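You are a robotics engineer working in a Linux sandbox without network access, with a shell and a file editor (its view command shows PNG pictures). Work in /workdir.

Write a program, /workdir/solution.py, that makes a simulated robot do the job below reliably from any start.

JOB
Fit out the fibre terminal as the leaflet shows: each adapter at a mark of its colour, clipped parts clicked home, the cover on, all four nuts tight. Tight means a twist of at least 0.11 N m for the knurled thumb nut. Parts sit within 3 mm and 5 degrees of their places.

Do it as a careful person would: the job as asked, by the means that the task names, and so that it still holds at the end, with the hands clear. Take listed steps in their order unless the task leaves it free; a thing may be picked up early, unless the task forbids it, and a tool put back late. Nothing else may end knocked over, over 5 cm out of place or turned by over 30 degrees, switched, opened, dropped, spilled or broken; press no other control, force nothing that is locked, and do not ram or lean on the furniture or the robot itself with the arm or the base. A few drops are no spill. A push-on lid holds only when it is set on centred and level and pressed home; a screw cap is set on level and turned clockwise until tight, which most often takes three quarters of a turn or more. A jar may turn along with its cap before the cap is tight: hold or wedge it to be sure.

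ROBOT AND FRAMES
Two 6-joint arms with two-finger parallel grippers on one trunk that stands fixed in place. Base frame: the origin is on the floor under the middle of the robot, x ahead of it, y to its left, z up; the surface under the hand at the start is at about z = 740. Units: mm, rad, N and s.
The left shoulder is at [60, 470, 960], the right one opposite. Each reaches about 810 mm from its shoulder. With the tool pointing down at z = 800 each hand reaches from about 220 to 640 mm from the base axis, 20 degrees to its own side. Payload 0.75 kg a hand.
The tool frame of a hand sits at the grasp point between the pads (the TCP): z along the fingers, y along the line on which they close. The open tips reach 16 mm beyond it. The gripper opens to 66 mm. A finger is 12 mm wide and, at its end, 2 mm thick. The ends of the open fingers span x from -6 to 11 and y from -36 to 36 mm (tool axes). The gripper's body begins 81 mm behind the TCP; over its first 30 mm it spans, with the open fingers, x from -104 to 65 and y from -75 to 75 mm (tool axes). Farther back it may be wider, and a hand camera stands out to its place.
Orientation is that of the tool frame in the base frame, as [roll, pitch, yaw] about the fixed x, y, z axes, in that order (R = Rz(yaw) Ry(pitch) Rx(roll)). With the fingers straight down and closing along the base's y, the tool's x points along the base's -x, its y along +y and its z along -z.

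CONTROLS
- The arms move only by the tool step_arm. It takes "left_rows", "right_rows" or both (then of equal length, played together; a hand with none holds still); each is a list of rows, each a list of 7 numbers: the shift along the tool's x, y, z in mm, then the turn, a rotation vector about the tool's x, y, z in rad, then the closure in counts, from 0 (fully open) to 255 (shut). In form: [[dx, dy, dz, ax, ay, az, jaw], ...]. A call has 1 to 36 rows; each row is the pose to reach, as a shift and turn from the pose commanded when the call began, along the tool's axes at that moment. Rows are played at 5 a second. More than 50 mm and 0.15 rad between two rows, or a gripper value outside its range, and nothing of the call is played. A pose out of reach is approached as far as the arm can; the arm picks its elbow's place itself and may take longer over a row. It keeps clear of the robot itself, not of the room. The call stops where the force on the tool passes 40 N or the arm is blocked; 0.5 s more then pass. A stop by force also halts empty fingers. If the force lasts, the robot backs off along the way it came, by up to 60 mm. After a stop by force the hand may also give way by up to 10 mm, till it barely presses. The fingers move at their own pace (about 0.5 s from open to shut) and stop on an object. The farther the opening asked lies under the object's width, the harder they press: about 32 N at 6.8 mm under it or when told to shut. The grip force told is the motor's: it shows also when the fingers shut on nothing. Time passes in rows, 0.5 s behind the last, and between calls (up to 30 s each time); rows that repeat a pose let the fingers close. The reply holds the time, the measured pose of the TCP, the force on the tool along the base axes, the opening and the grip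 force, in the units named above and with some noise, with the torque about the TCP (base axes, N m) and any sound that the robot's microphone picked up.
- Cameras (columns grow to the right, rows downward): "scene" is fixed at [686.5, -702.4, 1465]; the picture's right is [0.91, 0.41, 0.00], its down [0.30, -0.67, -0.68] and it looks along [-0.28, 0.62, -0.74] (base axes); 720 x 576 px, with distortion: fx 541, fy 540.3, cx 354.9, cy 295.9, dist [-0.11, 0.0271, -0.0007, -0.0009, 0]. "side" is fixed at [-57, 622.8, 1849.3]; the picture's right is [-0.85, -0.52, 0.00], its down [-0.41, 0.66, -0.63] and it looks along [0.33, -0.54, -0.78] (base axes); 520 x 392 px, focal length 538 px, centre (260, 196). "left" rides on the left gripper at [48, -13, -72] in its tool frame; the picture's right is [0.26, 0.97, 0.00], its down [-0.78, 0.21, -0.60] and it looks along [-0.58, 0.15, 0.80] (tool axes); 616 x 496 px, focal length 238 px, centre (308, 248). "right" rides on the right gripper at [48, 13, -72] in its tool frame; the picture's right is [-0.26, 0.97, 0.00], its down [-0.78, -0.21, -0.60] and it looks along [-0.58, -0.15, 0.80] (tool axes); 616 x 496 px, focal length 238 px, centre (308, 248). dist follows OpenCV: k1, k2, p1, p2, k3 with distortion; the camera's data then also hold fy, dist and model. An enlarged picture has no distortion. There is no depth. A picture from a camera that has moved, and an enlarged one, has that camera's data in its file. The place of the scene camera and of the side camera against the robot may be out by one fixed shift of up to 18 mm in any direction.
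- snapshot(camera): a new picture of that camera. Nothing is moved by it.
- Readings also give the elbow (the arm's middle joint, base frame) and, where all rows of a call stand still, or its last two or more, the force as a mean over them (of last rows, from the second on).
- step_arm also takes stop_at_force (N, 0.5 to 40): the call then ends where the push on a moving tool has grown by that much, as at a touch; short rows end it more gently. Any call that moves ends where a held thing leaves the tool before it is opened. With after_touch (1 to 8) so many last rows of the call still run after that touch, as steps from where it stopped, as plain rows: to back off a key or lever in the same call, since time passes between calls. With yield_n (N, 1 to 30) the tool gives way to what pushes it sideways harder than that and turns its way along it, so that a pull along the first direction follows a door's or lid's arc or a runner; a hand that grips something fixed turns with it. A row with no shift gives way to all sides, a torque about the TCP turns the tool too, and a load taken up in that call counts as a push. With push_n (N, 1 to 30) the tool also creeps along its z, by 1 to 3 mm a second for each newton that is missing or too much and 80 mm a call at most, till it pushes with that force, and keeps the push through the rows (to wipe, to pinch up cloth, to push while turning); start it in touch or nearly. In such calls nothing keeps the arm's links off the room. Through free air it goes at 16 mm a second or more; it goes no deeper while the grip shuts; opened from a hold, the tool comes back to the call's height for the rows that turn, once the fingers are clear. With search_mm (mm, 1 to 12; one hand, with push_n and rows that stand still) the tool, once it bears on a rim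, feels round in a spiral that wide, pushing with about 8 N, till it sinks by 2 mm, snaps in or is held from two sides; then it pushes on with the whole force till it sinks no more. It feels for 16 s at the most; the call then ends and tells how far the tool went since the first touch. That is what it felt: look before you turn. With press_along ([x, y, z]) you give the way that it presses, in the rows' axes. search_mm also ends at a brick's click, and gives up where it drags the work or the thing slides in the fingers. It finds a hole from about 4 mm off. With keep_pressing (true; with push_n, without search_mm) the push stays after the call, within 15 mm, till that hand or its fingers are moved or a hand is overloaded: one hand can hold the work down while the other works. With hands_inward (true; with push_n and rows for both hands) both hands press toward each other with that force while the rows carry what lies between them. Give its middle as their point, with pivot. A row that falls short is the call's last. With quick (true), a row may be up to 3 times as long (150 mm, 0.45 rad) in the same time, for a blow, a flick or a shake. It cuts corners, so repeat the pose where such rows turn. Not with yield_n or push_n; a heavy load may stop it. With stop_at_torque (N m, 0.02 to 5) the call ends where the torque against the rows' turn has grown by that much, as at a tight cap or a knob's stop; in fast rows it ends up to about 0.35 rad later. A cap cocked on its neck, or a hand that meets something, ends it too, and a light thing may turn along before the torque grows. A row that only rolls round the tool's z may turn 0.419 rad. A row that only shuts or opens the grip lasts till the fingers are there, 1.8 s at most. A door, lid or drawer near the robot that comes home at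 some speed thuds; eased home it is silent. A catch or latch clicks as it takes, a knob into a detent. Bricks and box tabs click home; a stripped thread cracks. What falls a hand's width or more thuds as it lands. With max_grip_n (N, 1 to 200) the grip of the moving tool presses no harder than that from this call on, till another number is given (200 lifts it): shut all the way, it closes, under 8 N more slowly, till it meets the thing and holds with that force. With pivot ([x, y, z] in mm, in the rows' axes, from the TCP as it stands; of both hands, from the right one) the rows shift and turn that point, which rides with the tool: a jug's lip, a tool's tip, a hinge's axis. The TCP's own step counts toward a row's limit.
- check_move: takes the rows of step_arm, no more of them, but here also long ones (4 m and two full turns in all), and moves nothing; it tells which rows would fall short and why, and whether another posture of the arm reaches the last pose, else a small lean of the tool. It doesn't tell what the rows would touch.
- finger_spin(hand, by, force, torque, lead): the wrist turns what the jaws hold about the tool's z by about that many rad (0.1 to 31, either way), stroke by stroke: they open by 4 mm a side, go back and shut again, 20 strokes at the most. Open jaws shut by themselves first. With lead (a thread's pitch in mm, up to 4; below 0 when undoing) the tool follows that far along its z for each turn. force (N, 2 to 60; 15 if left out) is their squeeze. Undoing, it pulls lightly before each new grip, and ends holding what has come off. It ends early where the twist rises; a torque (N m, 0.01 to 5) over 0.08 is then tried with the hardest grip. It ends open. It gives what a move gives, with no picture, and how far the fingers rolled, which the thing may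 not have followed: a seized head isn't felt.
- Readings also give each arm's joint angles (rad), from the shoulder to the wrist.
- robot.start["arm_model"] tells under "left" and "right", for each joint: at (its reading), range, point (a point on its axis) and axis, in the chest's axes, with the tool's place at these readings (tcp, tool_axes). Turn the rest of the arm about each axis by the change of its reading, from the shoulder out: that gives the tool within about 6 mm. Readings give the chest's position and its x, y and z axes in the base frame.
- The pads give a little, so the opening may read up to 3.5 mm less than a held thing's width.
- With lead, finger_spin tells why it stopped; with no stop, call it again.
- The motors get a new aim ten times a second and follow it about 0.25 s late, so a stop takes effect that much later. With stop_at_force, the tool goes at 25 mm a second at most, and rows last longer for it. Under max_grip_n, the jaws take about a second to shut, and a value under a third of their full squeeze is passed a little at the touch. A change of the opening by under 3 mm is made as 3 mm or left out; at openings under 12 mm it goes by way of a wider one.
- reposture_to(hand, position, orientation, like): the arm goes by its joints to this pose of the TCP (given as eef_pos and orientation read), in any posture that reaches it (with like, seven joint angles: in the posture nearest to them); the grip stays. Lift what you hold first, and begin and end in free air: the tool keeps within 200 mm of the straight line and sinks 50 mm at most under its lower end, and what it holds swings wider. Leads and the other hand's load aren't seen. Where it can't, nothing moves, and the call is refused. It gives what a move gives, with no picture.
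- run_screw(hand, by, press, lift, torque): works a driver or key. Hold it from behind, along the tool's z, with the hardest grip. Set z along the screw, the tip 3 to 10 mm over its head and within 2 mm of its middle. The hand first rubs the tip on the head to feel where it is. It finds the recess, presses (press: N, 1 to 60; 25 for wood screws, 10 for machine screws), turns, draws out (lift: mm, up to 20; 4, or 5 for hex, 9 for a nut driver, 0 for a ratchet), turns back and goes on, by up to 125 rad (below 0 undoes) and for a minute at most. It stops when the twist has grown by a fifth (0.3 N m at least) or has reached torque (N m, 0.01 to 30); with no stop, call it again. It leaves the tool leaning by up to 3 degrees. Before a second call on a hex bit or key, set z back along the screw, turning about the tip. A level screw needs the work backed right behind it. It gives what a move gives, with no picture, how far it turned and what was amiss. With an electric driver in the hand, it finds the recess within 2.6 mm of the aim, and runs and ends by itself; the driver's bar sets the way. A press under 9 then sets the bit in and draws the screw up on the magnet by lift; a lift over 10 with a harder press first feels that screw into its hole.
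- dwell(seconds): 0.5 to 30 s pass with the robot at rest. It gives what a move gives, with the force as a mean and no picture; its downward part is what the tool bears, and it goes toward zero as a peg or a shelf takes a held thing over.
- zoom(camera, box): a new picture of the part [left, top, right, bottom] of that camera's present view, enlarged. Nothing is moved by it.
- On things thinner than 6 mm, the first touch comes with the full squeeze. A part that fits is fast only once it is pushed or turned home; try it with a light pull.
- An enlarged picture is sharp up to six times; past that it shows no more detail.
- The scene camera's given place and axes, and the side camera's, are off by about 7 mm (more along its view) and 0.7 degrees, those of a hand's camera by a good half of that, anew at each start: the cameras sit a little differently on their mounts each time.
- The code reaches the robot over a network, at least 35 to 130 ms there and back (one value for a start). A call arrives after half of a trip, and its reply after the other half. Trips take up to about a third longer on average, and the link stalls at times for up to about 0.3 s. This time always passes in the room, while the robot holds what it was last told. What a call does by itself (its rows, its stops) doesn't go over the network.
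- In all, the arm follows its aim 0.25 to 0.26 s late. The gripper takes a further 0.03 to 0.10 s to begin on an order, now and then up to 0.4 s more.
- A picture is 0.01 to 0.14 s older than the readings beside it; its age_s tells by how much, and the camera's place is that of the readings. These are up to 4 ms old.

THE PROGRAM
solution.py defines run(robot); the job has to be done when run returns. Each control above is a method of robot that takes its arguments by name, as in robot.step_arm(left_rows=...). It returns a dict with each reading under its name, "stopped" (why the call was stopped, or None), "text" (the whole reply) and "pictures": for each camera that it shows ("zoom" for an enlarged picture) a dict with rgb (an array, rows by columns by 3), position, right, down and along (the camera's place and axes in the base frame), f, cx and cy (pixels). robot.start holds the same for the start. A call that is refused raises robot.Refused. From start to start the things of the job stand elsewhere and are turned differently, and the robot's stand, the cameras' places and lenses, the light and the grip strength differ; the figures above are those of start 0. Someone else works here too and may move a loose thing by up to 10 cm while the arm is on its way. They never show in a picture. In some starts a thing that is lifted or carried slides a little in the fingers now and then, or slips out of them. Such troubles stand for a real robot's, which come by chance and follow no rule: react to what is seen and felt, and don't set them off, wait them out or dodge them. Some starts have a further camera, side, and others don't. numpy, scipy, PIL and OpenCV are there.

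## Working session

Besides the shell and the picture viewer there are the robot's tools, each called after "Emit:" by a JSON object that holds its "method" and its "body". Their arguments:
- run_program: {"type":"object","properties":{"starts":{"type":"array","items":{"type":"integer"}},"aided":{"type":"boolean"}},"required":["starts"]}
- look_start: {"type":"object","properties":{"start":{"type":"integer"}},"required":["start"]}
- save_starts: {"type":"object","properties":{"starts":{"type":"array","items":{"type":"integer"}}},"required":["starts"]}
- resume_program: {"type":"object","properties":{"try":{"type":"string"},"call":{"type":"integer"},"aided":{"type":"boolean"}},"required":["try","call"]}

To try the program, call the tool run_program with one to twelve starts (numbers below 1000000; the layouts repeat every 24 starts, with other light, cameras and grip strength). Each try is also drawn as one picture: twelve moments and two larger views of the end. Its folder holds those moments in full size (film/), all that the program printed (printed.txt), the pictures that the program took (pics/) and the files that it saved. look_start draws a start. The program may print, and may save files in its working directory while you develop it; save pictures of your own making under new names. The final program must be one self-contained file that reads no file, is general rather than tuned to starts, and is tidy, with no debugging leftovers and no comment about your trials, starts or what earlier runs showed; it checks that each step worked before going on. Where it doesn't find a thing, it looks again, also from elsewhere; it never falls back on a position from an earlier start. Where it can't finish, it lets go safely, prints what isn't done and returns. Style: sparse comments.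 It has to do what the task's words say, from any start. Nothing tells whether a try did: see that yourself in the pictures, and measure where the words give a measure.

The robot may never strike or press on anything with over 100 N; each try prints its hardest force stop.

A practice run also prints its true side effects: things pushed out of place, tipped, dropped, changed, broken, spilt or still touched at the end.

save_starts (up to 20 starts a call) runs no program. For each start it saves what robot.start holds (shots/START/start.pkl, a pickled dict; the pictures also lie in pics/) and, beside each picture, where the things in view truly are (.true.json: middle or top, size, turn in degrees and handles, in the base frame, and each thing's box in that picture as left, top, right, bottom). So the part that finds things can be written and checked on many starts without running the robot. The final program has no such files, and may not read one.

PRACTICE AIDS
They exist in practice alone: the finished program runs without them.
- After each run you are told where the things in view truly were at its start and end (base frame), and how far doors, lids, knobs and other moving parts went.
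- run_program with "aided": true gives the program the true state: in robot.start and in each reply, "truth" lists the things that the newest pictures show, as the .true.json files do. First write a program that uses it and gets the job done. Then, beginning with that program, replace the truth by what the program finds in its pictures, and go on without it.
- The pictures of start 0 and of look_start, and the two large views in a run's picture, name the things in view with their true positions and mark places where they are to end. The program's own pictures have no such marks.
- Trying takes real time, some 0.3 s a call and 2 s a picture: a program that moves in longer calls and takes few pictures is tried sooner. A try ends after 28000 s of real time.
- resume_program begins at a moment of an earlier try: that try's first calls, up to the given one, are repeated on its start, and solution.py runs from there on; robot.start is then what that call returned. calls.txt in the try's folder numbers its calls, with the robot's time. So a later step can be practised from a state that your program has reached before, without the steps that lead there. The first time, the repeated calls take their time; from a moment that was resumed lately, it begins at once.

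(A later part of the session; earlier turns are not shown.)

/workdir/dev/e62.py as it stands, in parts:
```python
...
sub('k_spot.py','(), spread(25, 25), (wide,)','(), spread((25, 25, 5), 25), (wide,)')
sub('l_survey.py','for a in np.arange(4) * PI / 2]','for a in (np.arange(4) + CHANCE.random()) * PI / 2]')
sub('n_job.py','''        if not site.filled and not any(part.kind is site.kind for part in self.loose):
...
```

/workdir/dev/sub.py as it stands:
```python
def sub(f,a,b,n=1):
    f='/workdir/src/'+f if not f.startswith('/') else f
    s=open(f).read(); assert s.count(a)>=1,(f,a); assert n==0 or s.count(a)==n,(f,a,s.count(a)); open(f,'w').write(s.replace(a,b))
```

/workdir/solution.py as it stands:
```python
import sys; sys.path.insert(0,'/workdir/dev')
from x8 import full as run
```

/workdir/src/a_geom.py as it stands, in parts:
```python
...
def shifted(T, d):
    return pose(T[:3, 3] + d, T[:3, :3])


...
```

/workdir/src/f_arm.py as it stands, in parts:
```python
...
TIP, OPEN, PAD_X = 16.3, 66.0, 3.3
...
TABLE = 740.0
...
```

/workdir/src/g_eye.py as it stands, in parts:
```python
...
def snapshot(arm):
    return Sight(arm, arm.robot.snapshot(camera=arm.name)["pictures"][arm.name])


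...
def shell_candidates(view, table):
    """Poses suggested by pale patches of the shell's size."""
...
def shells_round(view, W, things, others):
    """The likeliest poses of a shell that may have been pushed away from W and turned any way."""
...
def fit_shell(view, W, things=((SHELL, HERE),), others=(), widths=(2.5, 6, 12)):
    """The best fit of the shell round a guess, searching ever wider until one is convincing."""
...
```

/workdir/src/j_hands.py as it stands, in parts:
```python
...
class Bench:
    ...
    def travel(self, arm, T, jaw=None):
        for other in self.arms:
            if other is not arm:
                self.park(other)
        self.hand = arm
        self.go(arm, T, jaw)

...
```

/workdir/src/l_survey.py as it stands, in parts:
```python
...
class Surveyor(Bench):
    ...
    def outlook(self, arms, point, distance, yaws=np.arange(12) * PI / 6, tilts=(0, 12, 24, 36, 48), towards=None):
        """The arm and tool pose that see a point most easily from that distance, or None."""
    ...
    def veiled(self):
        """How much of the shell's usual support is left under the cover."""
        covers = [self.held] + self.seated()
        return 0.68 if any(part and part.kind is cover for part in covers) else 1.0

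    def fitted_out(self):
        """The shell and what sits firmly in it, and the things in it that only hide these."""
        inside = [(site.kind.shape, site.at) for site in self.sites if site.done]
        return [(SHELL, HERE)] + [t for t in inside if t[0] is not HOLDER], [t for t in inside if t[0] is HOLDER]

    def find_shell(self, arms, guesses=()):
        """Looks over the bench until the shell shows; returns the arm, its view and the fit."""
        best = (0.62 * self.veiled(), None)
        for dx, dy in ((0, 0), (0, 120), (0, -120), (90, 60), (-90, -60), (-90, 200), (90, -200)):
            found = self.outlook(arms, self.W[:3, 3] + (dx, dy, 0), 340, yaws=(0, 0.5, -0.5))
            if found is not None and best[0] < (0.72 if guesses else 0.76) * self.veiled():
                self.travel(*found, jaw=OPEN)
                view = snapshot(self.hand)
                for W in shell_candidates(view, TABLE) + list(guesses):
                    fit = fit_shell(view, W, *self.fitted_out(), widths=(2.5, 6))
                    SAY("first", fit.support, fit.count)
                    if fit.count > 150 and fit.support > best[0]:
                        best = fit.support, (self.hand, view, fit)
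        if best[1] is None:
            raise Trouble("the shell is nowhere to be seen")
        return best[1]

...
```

```bash
cd /workdir/dev; cat > e1.py <<'EOF'
from sub import sub
sub('l_survey.py','''        best = (0.62 * self.veiled(), None)
        for dx, dy in ((0, 0), (0, 120), (0, -120), (90, 60), (-90, -60), (-90, 200), (90, -200)):
            found = self.outlook(arms, self.W[:3, 3] + (dx, dy, 0), 340, yaws=(0, 0.5, -0.5))
            if found is not None and best[0] < (0.72 if guesses else 0.76) * self.veiled():
                self.travel(*found, jaw=OPEN)
                view = snapshot(self.hand)
                for W in shell_candidates(view, TABLE) + list(guesses):
                    fit = fit_shell(view, W, *self.fitted_out(), widths=(2.5, 6))
                    SAY("first", fit.support, fit.count)
                    if fit.count > 150 and fit.support > best[0]:
                        best = fit.support, (self.hand, view, fit)
''','''        def candidates(view, about):
            yield from shell_candidates(view, TABLE) + list(guesses)
            if best[0] < enough:
                yield from shells_round(view, about, *self.fitted_out())

        best, enough = (0.62 * self.veiled(), None), (0.72 if guesses else 0.76) * self.veiled()
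        for dx, dy in ((0, 0), (0, 120), (0, -120), (90, 60), (-90, -60), (-90, 200), (90, -200)):
            found = self.outlook(arms, self.W[:3, 3] + (dx, dy, 0), 340, yaws=(0, 0.5, -0.5))
            if found is not None and best[0] < enough:
                self.travel(*found, jaw=OPEN)
                view = snapshot(self.hand)
                for W in candidates(view, shifted(self.W, (dx, dy, 0))):
                    fit = fit_shell(view, W, *self.fitted_out(), widths=(2.5, 6))
                    SAY("first", fit.support, fit.count)
                    if fit.count > 150 and fit.support > best[0]:
                        best = fit.support, (self.hand, view, fit)
''')
sub('l_survey.py','def candidates(view, about):','def candidates(view, middle):')
sub('l_survey.py','shells_round(view, about,','shells_round(view, middle,')
EOF
python3 e1.py; rm e1.py; cd ..; cat dev/build.py; cat src/f_arm.py src/a_geom.py | head -300
```

```text
import glob,ast,sys,re
src=''.join(open(f).read() for f in sorted(glob.glob('/workdir/src/*.py')))
tree=ast.parse(src); kill=set()
for n in ast.walk(tree):
    if isinstance(n,ast.Expr) and isinstance(n.value,ast.Call) and getattr(n.value.func,'id','') in('SAY','LOG','DEV','MARK_STEP'):
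        kill|=set(range(n.lineno,n.end_lineno+1))
lines=[l for i,l in enumerate(src.split('\n'),1) if i not in kill and not l.endswith('#DEV')]
out='\n'.join(lines)
ast.parse(out)
open(sys.argv[1] if len(sys.argv)>1 else '/workdir/solution.py','w').write(out)
print(len(lines),'lines; longest',max(map(len,lines)))
t=ast.parse(out)
names=[n.id for n in ast.walk(t) if isinstance(n,ast.Name) and isinstance(n.ctx,ast.Load)]+[n.attr for n in ast.walk(t) if isinstance(n,ast.Attribute) and isinstance(n.ctx,ast.Load)]
for n in ast.walk(t):
    if isinstance(n,(ast.FunctionDef,ast.ClassDef)) and n.name not in names and not n.name.startswith('__'): print('unused',n.name)
    if isinstance(n,ast.Attribute) and isinstance(n.ctx,ast.Store) and n.attr not in names: print('unused attr',n.attr,n.lineno)
for n in t.body:
    if isinstance(n,ast.Assign):
        for m in ast.walk(n):
            if isinstance(m,ast.Name) and isinstance(m.ctx,ast.Store) and m.id not in names: print('unused const',m.id)
for f in ast.walk(t):
    if isinstance(f,ast.FunctionDef):
        loads={n.id for n in ast.walk(f) if isinstance(n,ast.Name) and isinstance(n.ctx,ast.Load)}
        for n in ast.walk(f):
            if isinstance(n,ast.Name) and isinstance(n.ctx,ast.Store) and n.id not in loads and n.id!='_': print('unused local',f.name,n.id)
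        for a in f.args.args:
            if a.arg not in loads and a.arg!='self': print('unused arg',f.name,a.arg)
import builtins
defined={n.id for n in ast.walk(t) if isinstance(n,ast.Name) and isinstance(n.ctx,ast.Store)}|{n.name for n in ast.walk(t) if isinstance(n,(ast.FunctionDef,ast.ClassDef))}|{n.arg for n in ast.walk(t) if isinstance(n,ast.arg)}|{(a.asname or a.name) for n in ast.walk(t) if isinstance(n,(ast.Import,ast.ImportFrom)) for a in n.names}|{n.name for n in ast.walk(t) if isinstance(n,ast.ExceptHandler)}|set(dir(builtins))
for n in ast.walk(t):
    if isinstance(n,ast.Name) and n.id not in defined: print('UNDEFINED',n.id,n.lineno)


# ---------------------------------------------------------------- arms

STIFFNESS = np.array([43, 265, 227, 10, 37, 10.4]) * 1e3  # N mm / rad
TIP, OPEN, PAD_X = 16.3, 66.0, 3.3
FOLD = 0.62  # with a straighter elbow, the joints' friction reads as a collision
TABLE = 740.0


def finger(opening, side, levels, margin=0.0):
    """Corners of a finger's tapering cross-section at some heights along the tool's z."""
    rows = []
    for z in levels:
        back = TIP - z
        xs = (-1.6 - 0.362 * back - margin, 8.3 + 0.2 * back + margin)
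        ys = (0.1 + 0.102 * back - margin, 1.4 + 0.435 * back + margin)
        rows += [(x, side * (opening / 2 + y), z + margin) for x in xs for y in ys]
    return np.array(rows)


def hand_hull():
    """Points on the shut fingers, and on the rest of the hand: rail, camera and the bulge opposite it."""
    fingers = []
    for z, side in product((TIP, 14, 11, 7) + tuple(range(2, -55, -5)), (-1, 1)):
        ring = finger(0, side, (z,))[[0, 1, 3, 2]]
        for p, q in zip(ring, np.roll(ring, -1, 0)):
            fingers += list(np.linspace(p, q, int(norm(q - p) / 5.5) + 1, endpoint=False))
    body = [(x, y, -81) for x in (-28, -14, 0, 14, 28) for y in range(-75, 76, 15)]
    lens = ((38, -60), (49, -60), (60, -60), (64, -72), (68, -85), (68, -100))
    bulge = ((-42, -81), (-57, -81), (-72, -81), (-88, -81), (-104, -81), (-104, -100), (-104, -125))
    body += [(x, y, z) for x, z in lens for y in range(-26, 27, 13)]
    body += [(x, y, z) for x, z in bulge for y in range(-32, 33, 16)]
    body += [(x, y, z) for x in (-35, 0, 35) for y in (-35, 0, 35) for z in (-115, -150, -200)]
    return np.array(fingers), np.array(body, float)


FINGERS, BODY = hand_hull()
OPEN_HAND = np.vstack([(FINGERS + np.sign(FINGERS[:, 1:2]) * Y * OPEN / 2)[::2], BODY])
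PLATFORM_EDGE = np.array([165, 833])  # x and z of the front edge of the robot's platform


class Trouble(Exception):
    """A step did not work out; the caller looks again and tries anew."""


class Arm:
    """One soft arm. Poses are true ones: its motors' angles plus the offsets found by calibration."""

    def __init__(self, robot, name):
        self.robot, self.name = robot, name
        self.chain = Chain(robot.start["arm_model"][name], robot.start["chest position"][2])
        self.offset, self.trim = np.zeros(6), np.zeros(6)
        self.jaw, self.load, self.snaps = 0, 0.0, 0
        self.sightings, self.barred, self.drags = [], [], [0.13]
        self.take(robot.start)
        picture = robot.start["pictures"][name]
        self.focal, self.frame = picture["f"], np.array(picture["rgb"].shape[1::-1])
        self.told_mount = inv(self.chain.fk(self.motors)) @ camera_pose(picture)
        self.mount = self.told_mount
        self.aim, self.aim_known = self.motors + self.droop(), False

    def take(self, reply):
        get = lambda key: np.array(reply[self.name + "_" + key])
        tick = rad(0.1)
        q = np.round(get("joint angles")[JOINTS] * self.chain.sign / tick) * tick
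        T, weight = self.chain.fk(q), np.repeat([1 / 0.08, 1 / 0.0009], 3)
        R = Rotation.from_euler("xyz", get("orientation")).as_matrix()
        miss = np.r_[get("eef_pos") - T[:3, 3], rotvec(R @ T[:3, :3].T)] * weight
        J = self.chain.jacobian(q) * weight[:, None]
        self.motors = q + np.linalg.solve(J.T @ J + np.eye(6) / 0.0005 ** 2, J.T @ miss)
        self.force, self.torque = get("contact_force"), get("torque")
        self.opening, self.text = float(get("opening")), reply["text"]
        self.stop = str(reply.get("stopped") or "")
        self.snaps += "snap" in self.text

    @property
    def q(self):
        return self.motors + self.offset

    @property
    def tool(self):
        return self.chain.fk(self.q)

    @property
    def twist(self):
        """The torque with which the wrist turns the tool clockwise."""
        return -self.torque @ self.chain.fk(self.motors)[:3, 2]

    def leeway(self, q):
        """How far the robot believes the hand to be from its platform, for a stack of joint angles."""
        T = self.chain.fk(q - self.offset)[:, :3:2]
        P = OPEN_HAND @ np.swapaxes(T[..., :3], 1, 2) + T[:, None, :, 3]
        return norm(np.maximum(P - PLATFORM_EDGE, 0), axis=2).min(1)

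    def droop(self, q=None):
        """How far the commands have to lead the joints to bear the arm's weight."""
        T, points, axes = self.chain.frames(self.q if q is None else q)
        weights = ((2, (points[1] + points[2]) / 2, 17.0), (3, (points[2] + points[3]) / 2, 3.0),
                   (6, apply(T, (-5, 0, -130)), 5.2), (6, T[:3, 3], self.load))
        torque = np.zeros(6)
        for joints, at, newtons in weights:
            torque[:joints] += (axes * np.cross(at - points, Z * newtons)).sum(1)[:joints]
        return torque / STIFFNESS

    def friction(self, q=None):
        return np.array([5.3, 3 + 520 * abs(self.droop(q)[1]), 6, 2.5, 2.5, 5]) * 1e-3

    def command(self, q, way=0.0):
        """What to tell the motors so that the joints, moving that way, stop at q."""
        return q - self.offset + self.droop(q) + self.trim + self.friction(q) * way

    def play(self, aims, jaw=None, **options):
        """Sends the motors through these joint angles; returns whether all rows were played."""
        if jaw is not None:
            self.jaw = int(np.clip(round(255 * (1 - jaw / OPEN)), 0, 255))
        if not self.aim_known:
            self.anchor()
        steps = [self.aim]
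        for aim in np.clip(aims, *self.chain.limits):
            last, count = steps[-1], 0
            while True:
                count += 1
                between = [last + (aim - last) * k / count for k in range(count + 1)]
                poses = [self.chain.fk(q) for q in between]
                gaps = np.array([gap(a, b) for a, b in zip(poses, poses[1:])])
                rolling = not (aim - last)[:5].any()
                if norm(gaps[:, :3], axis=1).max() < 48 and norm(gaps[:, 3:], axis=1).max() < (0.4 if rolling else 0.145):
                    break
            steps += between[1:]
        steps = steps[1:]
        while steps:
            origin, count = self.chain.fk(self.aim), 0
            while count < min(len(steps), 36) and np.abs(steps[count] - self.aim)[[0, 3, 4, 5]].sum() < 2.9:
                count += 1
            rows = [gap(origin, self.chain.fk(q)).tolist() + [self.jaw] for q in steps[:count]]
            reply = self.robot.step_arm(**{self.name + "_rows": rows}, **options)
            self.take(reply)
            barred = "short" in self.text or "would meet" in self.text
            if barred or reply["stopped"]:
                self.barred += [self.q] * barred
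                self.aim, self.aim_known = self.command(self.q), False
                return False
            self.aim, steps = steps[count - 1], steps[count:]
        return True

    def anchor(self):
        """Makes the commanded pose a known one again, in free air."""
        aim = np.clip(self.command(self.q), *self.chain.limits)
        T = self.chain.fk(aim)
        self.take(self.robot.reposture_to(
            hand=self.name, position=T[:3, 3].tolist(),
            orientation=Rotation.from_matrix(T[:3, :3]).as_euler("xyz").tolist(),
            like=np.insert(aim * self.chain.sign, 2, 0).tolist()))
        self.aim, self.aim_known = aim, True

    def glide(self, path, jaw=None, rest=True, **options):
        """Follows joint angles, with each joint's friction taken up ahead of the motion and let go at its end."""
        path = [self.q] + list(path)
        ways = [np.clip((b - a) / 0.002, -1, 1) for a, b in zip(path, path[1:])]
        aims = [self.command(path[0], 0.7 * ways[0])] + [self.command(q, way) for q, way in zip(path[1:], ways)]
        return self.play(aims + ([aims[-1], self.command(path[-1])] if rest else []), jaw, **options)

    def stay(self, rows=1, jaw=None):
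        return self.play([self.aim] * rows, jaw)

    def lead(self, force, q=None):
        """The lead of the commands with which the fingertips push with that force."""
        q = self.q if q is None else q
        return self.chain.jacobian(q, apply(self.chain.fk(q), Z * TIP))[:3].T @ force / STIFFNESS

    def line(self, T, step=30.0):
        start = self.tool
        d = gap(start, T)
        count = int(max(norm(d[:3]) / step, norm(d[3:]) / 0.13)) + 1
        return [self.chain.ik(nudge(start, d * k / count)) for k in range(1, count + 1)]

    def slide(self, T, step=30.0, jaw=None, **options):
        return self.glide(self.line(T, step), jaw, **options)

    def settle_over(self, T, points, tolerance, tries):
        """Comes down on T until these points of the tool land over their places; returns the aim that does it."""
        aim = T
        for attempt in range(tries):
            if not self.glide([self.chain.ik(shifted(aim, Z * h)) for h in (7, 7, 3.5, 0)]):
                raise Trouble("the arm was stopped on its way down")
            miss = apply(self.tool, points) - apply(T, points)
            SAY("   dry", gap(T, self.tool) * [1, 1, 1, 57, 57, 57])
            if norm(miss[:, :2], axis=1).max() < tolerance:
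                break
            aim = nudge(aim, (0.9 if attempt == 0 else 0.6) * gap(self.tool, T) * [1, 1, 1, 0, 0, 1])
        return aim


def camera_pose(picture):
    u, _, v = np.linalg.svd(np.c_[picture["right"], picture["down"], picture["along"]])
    return pose(picture["position"], u @ v)


def within_reach(q):
    """Whether joint angles (one set or a stack) keep clear of the limits and of the arm's singular postures."""
    return ((np.abs(q[..., 0]) < 2.0) & (q[..., 1] > -1.3) & (q[..., 1] < 1.19) & (q[..., 2] > FOLD) & (q[..., 2] < 2.75)
            & (np.abs(q[..., 3]) < 1.5) & (q[..., 4] > 0.35) & (q[..., 4] < 2.08) & (np.abs(q[..., 5]) < 2.92))
"""Fits out the fibre terminal in the leaflet's order, guided by edge models of its parts in the hand cameras."""
from itertools import product

import cv2
import numpy as np
from scipy.spatial.transform import Rotation

cv2.setNumThreads(1)

PI = np.pi
X, Y, Z = np.eye(3)
norm = np.linalg.norm
inv = np.linalg.inv
rad = np.radians
CHANCE = np.random.default_rng(0)


def rot(v):
    return cv2.Rodrigues(np.asarray(v, float))[0]


def rotvec(R):
    return Rotation.from_matrix(R).as_rotvec()


def pose(p=(0, 0, 0), R=None):
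    T = np.eye(4)
    T[:3, 3] = p
    if R is not None:
        T[:3, :3] = R
    return T


def poses(p, R):
    T = np.zeros(np.broadcast_shapes(p.shape[:-1], R.shape[:-2]) + (4, 4))
    T[..., :3, :3], T[..., :3, 3], T[..., 3, 3] = R, p, 1
    return T


def flat(x, y, z=0.0, yaw=0.0):
    return pose((x, y, z), rot(Z * yaw))


def turned(axis, angle):
    return pose(R=rot(np.asarray(axis) * angle))


def apply(T, P):
    return np.asarray(P, float) @ T[:3, :3].T + T[:3, 3]


def nudge(T, d):
    """T shifted and turned by the six numbers d, along its own axes."""
    return T @ pose(d[:3], rot(d[3:]))


def gap(A, B):
    """The six numbers that nudge A into B."""
    D = inv(A) @ B
    return np.r_[D[:3, 3], rotvec(D[:3, :3])]


def shifted(T, d):
    return pose(T[:3, 3] + d, T[:3, :3])


def wrap(a, period=2 * PI):
    return (a + period / 2) % period - period / 2


def heading(v):
    return np.arctan2(v[1], v[0])


def unit(v):
    v = np.asarray(v, float)
    return v / np.maximum(norm(v, axis=-1, keepdims=True), 1e-9)


def angle_between(a, b):
    return float(np.arccos(np.clip(unit(a) @ unit(b), -1, 1)))
```

```bash
cd /workdir; cp -r src bak/src_ctx14a; python3 dev/build.py; cp solution.py bak/solution_14a.py
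```

```text
2441 lines; longest 131
unused run
```

Emit:
{"method": "run_program", "body": {"starts": [53,58,59,61,63,64,65,66,67,73]}}

```text
start 53: the program ran to its end; ended at 2218 s after 1179 calls; force stops 0; side effects: none; picture: runs/045_start53/film.png
truly, at the start (base frame, mm): terminal shell middle [410.0, -120.0, 764.0], turned -90.0 degrees; cable clamp middle [582.0, 135.0, 744.0], turned -89.0 degrees; splice deck middle [371.0, 122.0, 745.0], turned -154.0 degrees; clear terminal cover middle [400.0, -346.0, 757.0], turned -1.0 degrees; blue adapter middle [253.0, 67.0, 745.0], turned 2.0 degrees; blue adapter middle [231.0, -161.0, 745.0], turned -107.0 degrees; green adapter middle [266.0, -28.0, 745.0], turned -130.0 degrees; green adapter middle [239.0, -264.0, 745.0], turned 94.0 degrees; blue adapter middle [255.0, -213.0, 745.0], turned -84.0 degrees; green adapter middle [303.0, -151.0, 745.0], turned 123.0 degrees; cable grommet middle [270.0, -100.0, 746.0], turned 37.0 degrees; cable grommet middle [313.0, -206.0, 746.0], turned -105.0 degrees; fibre spool middle [279.0, 243.0, 748.0], turned -73.0 degrees; fibre spool middle [480.0, 210.0, 748.0], turned 53.0 degrees; splitter module middle [364.0, 42.0, 746.0], turned 177.0 degrees; knurled thumb nut middle [528.0, 42.0, 747.0], turned -124.0 degrees
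truly, at the end (base frame, mm): terminal shell middle [402.0, -158.0, 764.0], turned -67.0 degrees; cable clamp middle [415.0, -91.0, 756.0], turned -67.0 degrees; splice deck middle [438.0, -191.0, 761.0], turned 113.0 degrees; clear terminal cover middle [402.0, -158.0, 779.0], turned -67.0 degrees; blue adapter middle [315.0, -116.0, 757.0], turned 113.0 degrees; blue adapter middle [361.0, -223.0, 757.0], turned 113.0 degrees; green adapter middle [338.0, -169.0, 757.0], turned -67.0 degrees; green adapter middle [372.0, -249.0, 757.0], turned 113.0 degrees; blue adapter middle [327.0, -143.0, 757.0], turned -67.0 degrees; green adapter middle [350.0, -196.0, 757.0], turned 113.0 degrees; cable grommet middle [435.0, -66.0, 754.0], turned 112.0 degrees; cable grommet middle [447.0, -94.0, 754.0], turned -68.0 degrees; fibre spool middle [383.0, -138.0, 753.0], turned -24.0 degrees; fibre spool middle [366.0, -97.0, 753.0], turned 69.0 degrees; splitter module middle [393.0, -212.0, 752.0], turned -67.0 degrees; knurled thumb nut middle [445.0, -260.0, 788.0], turned 48.0 degrees
Trying again: the splitter does not click, so it is upside down
The terminal is fitted out.

start 58: the program ran to its end; ended at 2106 s after 1137 calls; force stops 0; side effects: none; picture: runs/045_start58/film.png
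truly, at the start (base frame, mm): terminal shell middle [410.0, -120.0, 764.0], turned -90.0 degrees; cable clamp middle [279.0, 157.0, 744.0], turned 139.0 degrees; splice deck middle [476.0, 242.0, 745.0], turned 144.0 degrees; clear terminal cover middle [375.0, -361.0, 757.0], turned -8.0 degrees; blue adapter middle [282.0, 33.0, 745.0], turned 39.0 degrees; blue adapter middle [235.0, -104.0, 745.0], turned -11.0 degrees; green adapter middle [255.0, 97.0, 745.0], turned 102.0 degrees; green adapter middle [261.0, -218.0, 745.0], turned -171.0 degrees; blue adapter middle [287.0, -153.0, 745.0], turned 63.0 degrees; green adapter middle [309.0, -17.0, 745.0], turned 175.0 degrees; cable grommet middle [300.0, -473.0, 746.0], turned 26.0 degrees; cable grommet middle [558.0, -298.0, 746.0], turned -7.0 degrees; fibre spool middle [561.0, 93.0, 748.0], turned -35.0 degrees; fibre spool middle [326.0, 233.0, 748.0], turned 95.0 degrees; splitter module middle [396.0, 137.0, 746.0], turned -3.0 degrees; knurled thumb nut middle [529.0, -26.0, 747.0], turned 49.0 degrees
truly, at the end (base frame, mm): terminal shell middle [380.0, -157.0, 764.0], turned -89.0 degrees; cable clamp middle [418.0, -100.0, 756.0], turned -90.0 degrees; splice deck middle [401.0, -200.0, 761.0], turned 91.0 degrees; clear terminal cover middle [381.0, -156.0, 779.0], turned 91.0 degrees; blue adapter middle [316.0, -114.0, 757.0], turned 91.0 degrees; blue adapter middle [318.0, -201.0, 757.0], turned -90.0 degrees; green adapter middle [318.0, -230.0, 757.0], turned -89.0 degrees; green adapter middle [317.0, -143.0, 757.0], turned -89.0 degrees; blue adapter middle [316.0, -85.0, 757.0], turned 91.0 degrees; green adapter middle [317.0, -172.0, 757.0], turned -89.0 degrees; cable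 grommet middle [446.0, -114.0, 754.0], turned 90.0 degrees; cable grommet middle [446.0, -84.0, 754.0], turned 89.0 degrees; fibre spool middle [370.0, -87.0, 753.0], turned -89.0 degrees; fibre spool middle [370.0, -131.0, 753.0], turned 138.0 degrees; splitter module middle [352.0, -203.0, 752.0], turned 91.0 degrees; knurled thumb nut middle [379.0, -46.0, 788.0], turned 131.0 degrees
Trying again: the blue adapter is not where it should be
Trying again: the arm was stopped on its way
The terminal is fitted out.

start 59: the program ran to its end; ended at 2228 s after 1188 calls; force stops 0; side effects: none; picture: runs/045_start59/film.png
truly, at the start (base frame, mm): terminal shell middle [410.0, -120.0, 764.0], turned -90.0 degrees; cable clamp middle [422.0, 243.0, 744.0], turned -120.0 degrees; splice deck middle [610.0, 172.0, 745.0], turned -57.0 degrees; clear terminal cover middle [466.0, -374.0, 757.0], turned 153.0 degrees; blue adapter middle [339.0, 102.0, 745.0], turned 120.0 degrees; blue adapter middle [286.0, -112.0, 745.0], turned 164.0 degrees; green adapter middle [258.0, 93.0, 745.0], turned -150.0 degrees; green adapter middle [283.0, -268.0, 745.0], turned 50.0 degrees; blue adapter middle [249.0, -223.0, 745.0], turned -95.0 degrees; green adapter middle [230.0, 18.0, 745.0], turned 147.0 degrees; cable grommet middle [260.0, -383.0, 746.0], turned -169.0 degrees; cable grommet middle [300.0, -391.0, 746.0], turned -83.0 degrees; fibre spool middle [485.0, 199.0, 748.0], turned 89.0 degrees; fibre spool middle [424.0, 162.0, 748.0], turned -96.0 degrees; splitter module middle [285.0, -30.0, 746.0], turned 52.0 degrees; knurled thumb nut middle [365.0, 54.0, 747.0], turned -32.0 degrees
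truly, at the end (base frame, mm): terminal shell middle [367.0, -158.0, 764.0], turned -97.0 degrees; cable clamp middle [412.0, -106.0, 756.0], turned -97.0 degrees; splice deck middle [381.0, -204.0, 761.0], turned 83.0 degrees; clear terminal cover middle [367.0, -157.0, 779.0], turned -97.0 degrees; blue adapter middle [299.0, -193.0, 757.0], turned -97.0 degrees; blue adapter middle [313.0, -78.0, 757.0], turned -97.0 degrees; green adapter middle [295.0, -222.0, 757.0], turned 83.0 degrees; green adapter middle [305.0, -135.0, 757.0], turned 82.0 degrees; blue adapter middle [309.0, -107.0, 757.0], turned -97.0 degrees; green adapter middle [302.0, -164.0, 757.0], turned -97.0 degrees; cable grommet middle [442.0, -95.0, 754.0], turned 81.0 degrees; cable grommet middle [438.0, -124.0, 754.0], turned -99.0 degrees; fibre spool middle [360.0, -131.0, 753.0], turned -150.0 degrees; fibre spool middle [366.0, -87.0, 753.0], turned 19.0 degrees; splitter module middle [332.0, -200.0, 752.0], turned -97.0 degrees; knurled thumb nut middle [381.0, -48.0, 788.0], turned -87.0 degrees
Trying again: the blue adapter is not where it should be
The terminal is fitted out.

start 61: the program ran to its end; ended at 2192 s after 1162 calls; force stops 0; side effects: none; picture: runs/045_start61/film.png
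truly, at the start (base frame, mm): terminal shell middle [410.0, -20.0, 764.0], turned -90.0 degrees; cable clamp middle [570.0, 225.0, 744.0], turned -5.0 degrees; splice deck middle [417.0, 167.0, 745.0], turned -89.0 degrees; clear terminal cover middle [456.0, -275.0, 757.0], turned -4.0 degrees; blue adapter middle [348.0, 184.0, 745.0], turned -70.0 degrees; blue adapter middle [281.0, -85.0, 745.0], turned -30.0 degrees; green adapter middle [305.0, 117.0, 745.0], turned -60.0 degrees; green adapter middle [251.0, -247.0, 745.0], turned -79.0 degrees; blue adapter middle [241.0, -152.0, 745.0], turned -78.0 degrees; green adapter middle [252.0, -2.0, 745.0], turned -78.0 degrees; cable grommet middle [230.0, -59.0, 746.0], turned -44.0 degrees; cable grommet middle [369.0, -169.0, 746.0], turned 143.0 degrees; fibre spool middle [380.0, 275.0, 748.0], turned -95.0 degrees; fibre spool middle [362.0, 349.0, 748.0], turned 14.0 degrees; splitter module middle [251.0, 276.0, 746.0], turned 21.0 degrees; knurled thumb nut middle [595.0, 30.0, 747.0], turned 34.0 degrees
truly, at the end (base frame, mm): terminal shell middle [359.0, -4.0, 764.0], turned -74.0 degrees; cable clamp middle [379.0, 60.0, 756.0], turned 106.0 degrees; splice deck middle [390.0, -41.0, 761.0], turned 106.0 degrees; clear terminal cover middle [359.0, -5.0, 779.0], turned 106.0 degrees; blue adapter middle [286.0, 20.0, 757.0], turned -73.0 degrees; blue adapter middle [277.0, 48.0, 757.0], turned 106.0 degrees; green adapter middle [294.0, -8.0, 757.0], turned -74.0 degrees; green adapter middle [318.0, -92.0, 757.0], turned 107.0 degrees; blue adapter middle [309.0, -64.0, 757.0], turned 106.0 degrees; green adapter middle [302.0, -36.0, 757.0], turned -73.0 degrees; cable grommet middle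 [411.0, 54.0, 754.0], turned -72.0 degrees; cable grommet middle [402.0, 83.0, 754.0], turned -73.0 degrees; fibre spool middle [330.0, 60.0, 753.0], turned 41.0 degrees; fibre spool middle [342.0, 18.0, 753.0], turned -45.0 degrees; splitter module middle [344.0, -57.0, 752.0], turned -74.0 degrees; knurled thumb nut middle [328.0, 102.0, 788.0], turned 59.0 degrees
Trying again: the arm was stopped on its way
Trying again: the arm was stopped on its way
The terminal is fitted out.

start 63: the program ran to its end; ended at 2607 s after 1346 calls; force stops 0; side effects: none; picture: runs/045_start63/film.png
truly, at the start (base frame, mm): terminal shell middle [451.0, -48.0, 764.0], turned -89.0 degrees; cable clamp middle [351.0, 162.0, 744.0], turned 99.0 degrees; splice deck middle [432.0, 160.0, 745.0], turned -73.0 degrees; clear terminal cover middle [398.0, -315.0, 757.0], turned 0.0 degrees; blue adapter middle [319.0, 235.0, 745.0], turned 26.0 degrees; blue adapter middle [291.0, 8.0, 745.0], turned 165.0 degrees; green adapter middle [306.0, 66.0, 745.0], turned 72.0 degrees; green adapter middle [374.0, -209.0, 745.0], turned -6.0 degrees; blue adapter middle [328.0, -69.0, 745.0], turned 3.0 degrees; green adapter middle [342.0, 6.0, 745.0], turned 90.0 degrees; cable grommet middle [612.0, -215.0, 746.0], turned -104.0 degrees; cable grommet middle [309.0, -151.0, 746.0], turned 87.0 degrees; fibre spool middle [626.0, 64.0, 748.0], turned 153.0 degrees; fibre spool middle [432.0, 279.0, 748.0], turned 106.0 degrees; splitter module middle [691.0, 170.0, 746.0], turned -25.0 degrees; knurled thumb nut middle [557.0, 11.0, 747.0], turned -118.0 degrees
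truly, at the end (base frame, mm): terminal shell middle [388.0, -104.0, 764.0], turned -35.0 degrees; cable clamp middle [363.0, -40.0, 756.0], turned -34.0 degrees; splice deck middle [435.0, -113.0, 761.0], turned 145.0 degrees; clear terminal cover middle [388.0, -105.0, 779.0], turned -35.0 degrees; blue adapter middle [387.0, -181.0, 757.0], turned -35.0 degrees; blue adapter middle [316.0, -131.0, 757.0], turned 145.0 degrees; green adapter middle [363.0, -164.0, 757.0], turned 145.0 degrees; green adapter middle [339.0, -148.0, 757.0], turned -35.0 degrees; blue adapter middle [292.0, -114.0, 757.0], turned -35.0 degrees; green adapter middle [410.0, -198.0, 757.0], turned -35.0 degrees; cable grommet middle [391.0, -26.0, 754.0], turned 144.0 degrees; cable grommet middle [367.0, -9.0, 754.0], turned 144.0 degrees; fibre spool middle [361.0, -98.0, 753.0], turned 119.0 degrees; fibre spool middle [325.0, -72.0, 753.0], turned -22.0 degrees; splitter module middle [409.0, -155.0, 752.0], turned 144.0 degrees; knurled thumb nut middle [384.0, -55.0, 767.0], turned -105.0 degrees
Trying again: the splitter does not click, so it is upside down
The terminal is fitted out.

start 64: the program ran to its end; ended at 2609 s after 1400 calls; force stops 0; side effects: none; picture: runs/045_start64/film.png
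truly, at the start (base frame, mm): terminal shell middle [419.0, -100.0, 764.0], turned -91.0 degrees; cable clamp middle [329.0, 245.0, 744.0], turned -92.0 degrees; splice deck middle [396.0, 135.0, 745.0], turned -80.0 degrees; clear terminal cover middle [415.0, -334.0, 757.0], turned 4.0 degrees; blue adapter middle [318.0, 84.0, 745.0], turned -106.0 degrees; blue adapter middle [267.0, -113.0, 745.0], turned 62.0 degrees; green adapter middle [248.0, 105.0, 745.0], turned -53.0 degrees; green adapter middle [317.0, -80.0, 745.0], turned -164.0 degrees; blue adapter middle [253.0, -199.0, 745.0], turned -27.0 degrees; green adapter middle [310.0, 0.0, 745.0], turned -124.0 degrees; cable grommet middle [251.0, -322.0, 746.0], turned 104.0 degrees; cable grommet middle [315.0, -206.0, 746.0], turned 180.0 degrees; fibre spool middle [512.0, 269.0, 748.0], turned 172.0 degrees; fibre spool middle [269.0, 208.0, 748.0], turned -86.0 degrees; splitter module middle [222.0, 220.0, 746.0], turned 84.0 degrees; knurled thumb nut middle [490.0, 102.0, 747.0], turned -60.0 degrees
truly, at the end (base frame, mm): terminal shell middle [404.0, -101.0, 764.0], turned -39.0 degrees; cable clamp middle [385.0, -36.0, 756.0], turned -40.0 degrees; splice deck middle [451.0, -113.0, 761.0], turned 141.0 degrees; clear terminal cover middle [405.0, -102.0, 779.0], turned 141.0 degrees; blue adapter middle [398.0, -178.0, 757.0], turned 141.0 degrees; blue adapter middle [331.0, -122.0, 757.0], turned 141.0 degrees; green adapter middle [420.0, -196.0, 757.0], turned -39.0 degrees; green adapter middle [353.0, -141.0, 757.0], turned -39.0 degrees; blue adapter middle [308.0, -104.0, 757.0], turned 141.0 degrees; green adapter middle [375.0, -159.0, 757.0], turned 141.0 degrees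; cable grommet middle [414.0, -23.0, 754.0], turned -40.0 degrees; cable grommet middle [391.0, -4.0, 754.0], turned -40.0 degrees; fibre spool middle [378.0, -92.0, 753.0], turned -62.0 degrees; fibre spool middle [344.0, -64.0, 753.0], turned 43.0 degrees; splitter module middle [421.0, -153.0, 752.0], turned 141.0 degrees; knurled thumb nut middle [319.0, -31.0, 788.0], turned 170.0 degrees
Trying again: the spool is not where it should be
Trying again: the splitter does not click, so it is upside down
Trying again: the splitter does not click, so it is upside down
The terminal is fitted out.

start 65: the program ran to its end; ended at 2138 s after 1160 calls; force stops 1, the hardest at 40 N; side effects: none; picture: runs/045_start65/film.png
truly, at the start (base frame, mm): terminal shell middle [410.0, -120.0, 764.0], turned -90.0 degrees; cable clamp middle [263.0, 225.0, 744.0], turned 54.0 degrees; splice deck middle [491.0, 125.0, 745.0], turned 176.0 degrees; clear terminal cover middle [478.0, -384.0, 757.0], turned -1.0 degrees; blue adapter middle [305.0, 49.0, 745.0], turned 48.0 degrees; blue adapter middle [284.0, -207.0, 745.0], turned -99.0 degrees; green adapter middle [235.0, -66.0, 745.0], turned 143.0 degrees; green adapter middle [376.0, -270.0, 745.0], turned 16.0 degrees; blue adapter middle [237.0, -230.0, 745.0], turned 132.0 degrees; green adapter middle [294.0, -54.0, 745.0], turned 130.0 degrees; cable grommet middle [223.0, -140.0, 746.0], turned 177.0 degrees; cable grommet middle [313.0, -333.0, 746.0], turned -50.0 degrees; fibre spool middle [368.0, 186.0, 748.0], turned -8.0 degrees; fibre spool middle [294.0, 106.0, 748.0], turned 4.0 degrees; splitter module middle [684.0, 135.0, 746.0], turned 93.0 degrees; knurled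 thumb nut middle [555.0, -18.0, 747.0], turned -98.0 degrees
truly, at the end (base frame, mm): terminal shell middle [411.0, -141.0, 764.0], turned -36.0 degrees; cable clamp middle [388.0, -77.0, 756.0], turned 144.0 degrees; splice deck middle [458.0, -151.0, 761.0], turned -36.0 degrees; clear terminal cover middle [411.0, -141.0, 779.0], turned -37.0 degrees; blue adapter middle [338.0, -166.0, 757.0], turned 144.0 degrees; blue adapter middle [315.0, -149.0, 757.0], turned -37.0 degrees; green adapter middle [431.0, -235.0, 757.0], turned 144.0 degrees; green adapter middle [362.0, -183.0, 757.0], turned 144.0 degrees; blue adapter middle [408.0, -218.0, 757.0], turned -36.0 degrees; green adapter middle [385.0, -200.0, 757.0], turned -36.0 degrees; cable grommet middle [392.0, -45.0, 754.0], turned -37.0 degrees; cable grommet middle [417.0, -63.0, 754.0], turned -37.0 degrees; fibre spool middle [349.0, -107.0, 753.0], turned 40.0 degrees; fibre spool middle [384.0, -133.0, 753.0], turned 99.0 degrees; splitter module middle [431.0, -192.0, 752.0], turned -37.0 degrees; knurled thumb nut middle [409.0, -92.0, 767.0], turned -110.0 degrees
Trying again: the spool is not where it should be
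Trying again: the shell is not where it should be
The terminal is fitted out.

start 66: the program ran to its end; ended at 2523 s after 1333 calls; force stops 1, the hardest at 40 N; side effects: none; picture: runs/045_start66/film.png
truly, at the start (base frame, mm): terminal shell middle [410.0, 30.0, 764.0], turned -90.0 degrees; cable clamp middle [494.0, 193.0, 744.0], turned 44.0 degrees; splice deck middle [597.0, 371.0, 745.0], turned -49.0 degrees; clear terminal cover middle [469.0, -238.0, 757.0], turned -3.0 degrees; blue adapter middle [266.0, 191.0, 745.0], turned -73.0 degrees; blue adapter middle [262.0, -28.0, 745.0], turned -77.0 degrees; green adapter middle [425.0, 213.0, 745.0], turned 143.0 degrees; green adapter middle [271.0, -231.0, 745.0], turned -52.0 degrees; blue adapter middle [233.0, -132.0, 745.0], turned 177.0 degrees; green adapter middle [253.0, 95.0, 745.0], turned -75.0 degrees; cable grommet middle [295.0, -152.0, 746.0], turned 27.0 degrees; cable grommet middle [307.0, -54.0, 746.0], turned 153.0 degrees; fibre spool middle [496.0, 392.0, 748.0], turned 22.0 degrees; fibre spool middle [338.0, 299.0, 748.0], turned 75.0 degrees; splitter module middle [429.0, 280.0, 746.0], turned 43.0 degrees; knurled thumb nut middle [552.0, 136.0, 747.0], turned -67.0 degrees
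truly, at the end (base frame, mm): terminal shell middle [399.0, 11.0, 764.0], turned -82.0 degrees; cable clamp middle [429.0, 73.0, 756.0], turned 97.0 degrees; splice deck middle [425.0, -30.0, 761.0], turned -82.0 degrees; clear terminal cover middle [400.0, 12.0, 779.0], turned -82.0 degrees; blue adapter middle [330.0, 46.0, 757.0], turned -82.0 degrees; blue adapter middle [327.0, 74.0, 757.0], turned 98.0 degrees; green adapter middle [335.0, 17.0, 757.0], turned 98.0 degrees; green adapter middle [338.0, -12.0, 757.0], turned 98.0 degrees; blue adapter middle [342.0, -41.0, 757.0], turned 98.0 degrees; green adapter middle [346.0, -69.0, 757.0], turned -83.0 degrees; cable grommet middle [455.0, 91.0, 754.0], turned -81.0 degrees; cable grommet middle [459.0, 62.0, 754.0], turned 97.0 degrees; fibre spool middle [386.0, 35.0, 753.0], turned -152.0 degrees; fibre spool middle [380.0, 79.0, 753.0], turned -157.0 degrees; splitter module middle [377.0, -38.0, 752.0], turned -83.0 degrees; knurled thumb nut middle [414.0, -99.0, 788.0], turned 87.0 degrees
Trying again: the splitter does not click, so it is upside down
Trying again: the splitter does not click, so it is upside down
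Trying again: the grommet cannot be taken as it lies
Trying again: the deck is not where it should be
Trying again: the arm was stopped on its way
Trying again: the arm was stopped on its way
The terminal is fitted out.

start 67: the program ran to its end; ended at 2112 s after 1160 calls; force stops 0; side effects: none; picture: runs/045_start67/film.png
truly, at the start (base frame, mm): terminal shell middle [413.0, -6.0, 764.0], turned -90.0 degrees; cable clamp middle [323.0, 320.0, 744.0], turned -14.0 degrees; splice deck middle [445.0, 213.0, 745.0], turned -102.0 degrees; clear terminal cover middle [462.0, -266.0, 757.0], turned -5.0 degrees; blue adapter middle [279.0, 171.0, 745.0], turned 7.0 degrees; blue adapter middle [351.0, -158.0, 745.0], turned -9.0 degrees; green adapter middle [218.0, 33.0, 745.0], turned 136.0 degrees; green adapter middle [277.0, -120.0, 745.0], turned -59.0 degrees; blue adapter middle [243.0, -212.0, 745.0], turned 139.0 degrees; green adapter middle [287.0, 5.0, 745.0], turned -105.0 degrees; cable grommet middle [272.0, 58.0, 746.0], turned 30.0 degrees; cable grommet middle [287.0, -293.0, 746.0], turned -117.0 degrees; fibre spool middle [538.0, 250.0, 748.0], turned -112.0 degrees; fibre spool middle [349.0, 158.0, 748.0], turned -180.0 degrees; splitter module middle [317.0, 250.0, 746.0], turned -145.0 degrees; knurled thumb nut middle [526.0, 136.0, 747.0], turned -100.0 degrees
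truly, at the end (base frame, mm): terminal shell middle [387.0, 10.0, 764.0], turned -76.0 degrees; cable clamp middle [410.0, 75.0, 756.0], turned 104.0 degrees; splice deck middle [418.0, -28.0, 761.0], turned 104.0 degrees; clear terminal cover middle [387.0, 11.0, 779.0], turned -76.0 degrees; blue adapter middle [315.0, 36.0, 757.0], turned -76.0 degrees; blue adapter middle [308.0, 64.0, 757.0], turned 105.0 degrees; green adapter middle [344.0, -76.0, 757.0], turned 105.0 degrees; green adapter middle [330.0, -20.0, 757.0], turned 104.0 degrees; blue adapter middle [337.0, -48.0, 757.0], turned 104.0 degrees; green adapter middle [322.0, 8.0, 757.0], turned -75.0 degrees; cable grommet middle [434.0, 96.0, 754.0], turned 105.0 degrees; cable grommet middle [441.0, 67.0, 754.0], turned 104.0 degrees; fibre spool middle [371.0, 33.0, 753.0], turned -96.0 degrees; fibre spool middle [360.0, 75.0, 753.0], turned 15.0 degrees; splitter module middle [371.0, -42.0, 752.0], turned -76.0 degrees; knurled thumb nut middle [404.0, 100.0, 767.0], turned -149.0 degrees
Trying again: the splitter does not click, so it is upside down
The terminal is fitted out.

start 73: the program ran to its end; ended at 2580 s after 1426 calls; force stops 0; side effects: none; picture: runs/045_start73/film.png
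truly, at the start (base frame, mm): terminal shell middle [454.0, -150.0, 764.0], turned 94.0 degrees; cable clamp middle [309.0, 105.0, 744.0], turned 60.0 degrees; splice deck middle [564.0, 55.0, 745.0], turned 160.0 degrees; clear terminal cover middle [539.0, -389.0, 757.0], turned 5.0 degrees; blue adapter middle [264.0, 40.0, 745.0], turned 53.0 degrees; blue adapter middle [347.0, -191.0, 745.0], turned -90.0 degrees; green adapter middle [276.0, -9.0, 745.0], turned -152.0 degrees; green adapter middle [373.0, -315.0, 745.0], turned -9.0 degrees; blue adapter middle [280.0, -286.0, 745.0], turned -109.0 degrees; green adapter middle [283.0, -146.0, 745.0], turned -61.0 degrees; cable grommet middle [282.0, -225.0, 746.0], turned 59.0 degrees; cable grommet middle [326.0, -387.0, 746.0], turned 173.0 degrees; fibre spool middle [399.0, 158.0, 748.0], turned 141.0 degrees; fibre spool middle [336.0, 1.0, 748.0], turned -58.0 degrees; splitter module middle [323.0, 228.0, 746.0], turned -12.0 degrees; knurled thumb nut middle [656.0, -61.0, 747.0], turned 129.0 degrees
truly, at the end (base frame, mm): terminal shell middle [449.0, -200.0, 764.0], turned 108.0 degrees; cable clamp middle [430.0, -267.0, 756.0], turned -72.0 degrees; splice deck middle [417.0, -165.0, 761.0], turned -72.0 degrees; clear terminal cover middle [449.0, -200.0, 779.0], turned -72.0 degrees; blue adapter middle [496.0, -139.0, 757.0], turned 108.0 degrees; blue adapter middle [532.0, -250.0, 757.0], turned -73.0 degrees; green adapter middle [487.0, -112.0, 757.0], turned -72.0 degrees; green adapter middle [514.0, -195.0, 757.0], turned -72.0 degrees; blue adapter middle [523.0, -222.0, 757.0], turned 108.0 degrees; green adapter middle [505.0, -167.0, 757.0], turned -72.0 degrees;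 cable grommet middle [408.0, -289.0, 754.0], turned -72.0 degrees; cable grommet middle [399.0, -261.0, 754.0], turned 108.0 degrees; fibre spool middle [467.0, -222.0, 753.0], turned 6.0 degrees; fibre spool middle [480.0, -264.0, 753.0], turned 139.0 degrees; splitter module middle [462.0, -148.0, 752.0], turned -72.0 degrees; knurled thumb nut middle [415.0, -95.0, 788.0], turned 37.0 degrees
Trying again: the splitter does not click, so it is upside down
Trying again: the splitter does not click, so it is upside down
Trying again: the splitter is not where it should be
Trying again: the splitter does not click, so it is upside down
Trying again: the arm was stopped on its way
The terminal is fitted out.
```

```bash
cd /workdir; ls runs/045_start53 | head; cat dev/tr.sh dev/truth.py
```

```text
calls.txt
film
film.png
pics
printed.txt
solution.py
#!/bin/bash
# troubles of a run
grep -h -e '^===' -e '^Trying' -e '^Stopped' -e 'stopped in' -e 'thud' -e '^found' -e '^INJECTED' -e 'crack' -e Traceback -e '^Not done' -e '^The term' /workdir/runs/$1/printed.txt | sed -n '/^===/,$p' | sed -e 's/ real .*//' -e 's/; the commanded.*//' -e "s/\['stopped in row [0-9]* (\(.\)[a-z]* hand):/\1/" -e 's/Trying again: /! /' -e 's/=== site /#/' -e 's/ call / c/' -e 's/ t \([0-9]*\)\.[0-9]*/ t\1/' | uniq -c | sed 's/^ *1 //; s/^ *//' | awk '/^#/{printf "\n%s",$0; next}{printf " | %s",$0}' | awk '{ if (index($0,"|")) {if(n)print ""; print; n=0} else {printf "%s; ",$0; n=1}}' | cut -c1-${2:-700}; echo
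import json,glob,numpy as np
def truth(s):
    out={}
    for f in sorted(glob.glob(f'/workdir/shots/{s}/pics/*.true.json')):
        d=json.load(open(f)); d=d if isinstance(d,list) else d.get('things',d)
        for t in d: out[json.dumps([t.get('name'),t['centre']])]=t
    return list(out.values())
if __name__=='__main__':
    for t in truth(1): print(t)
```

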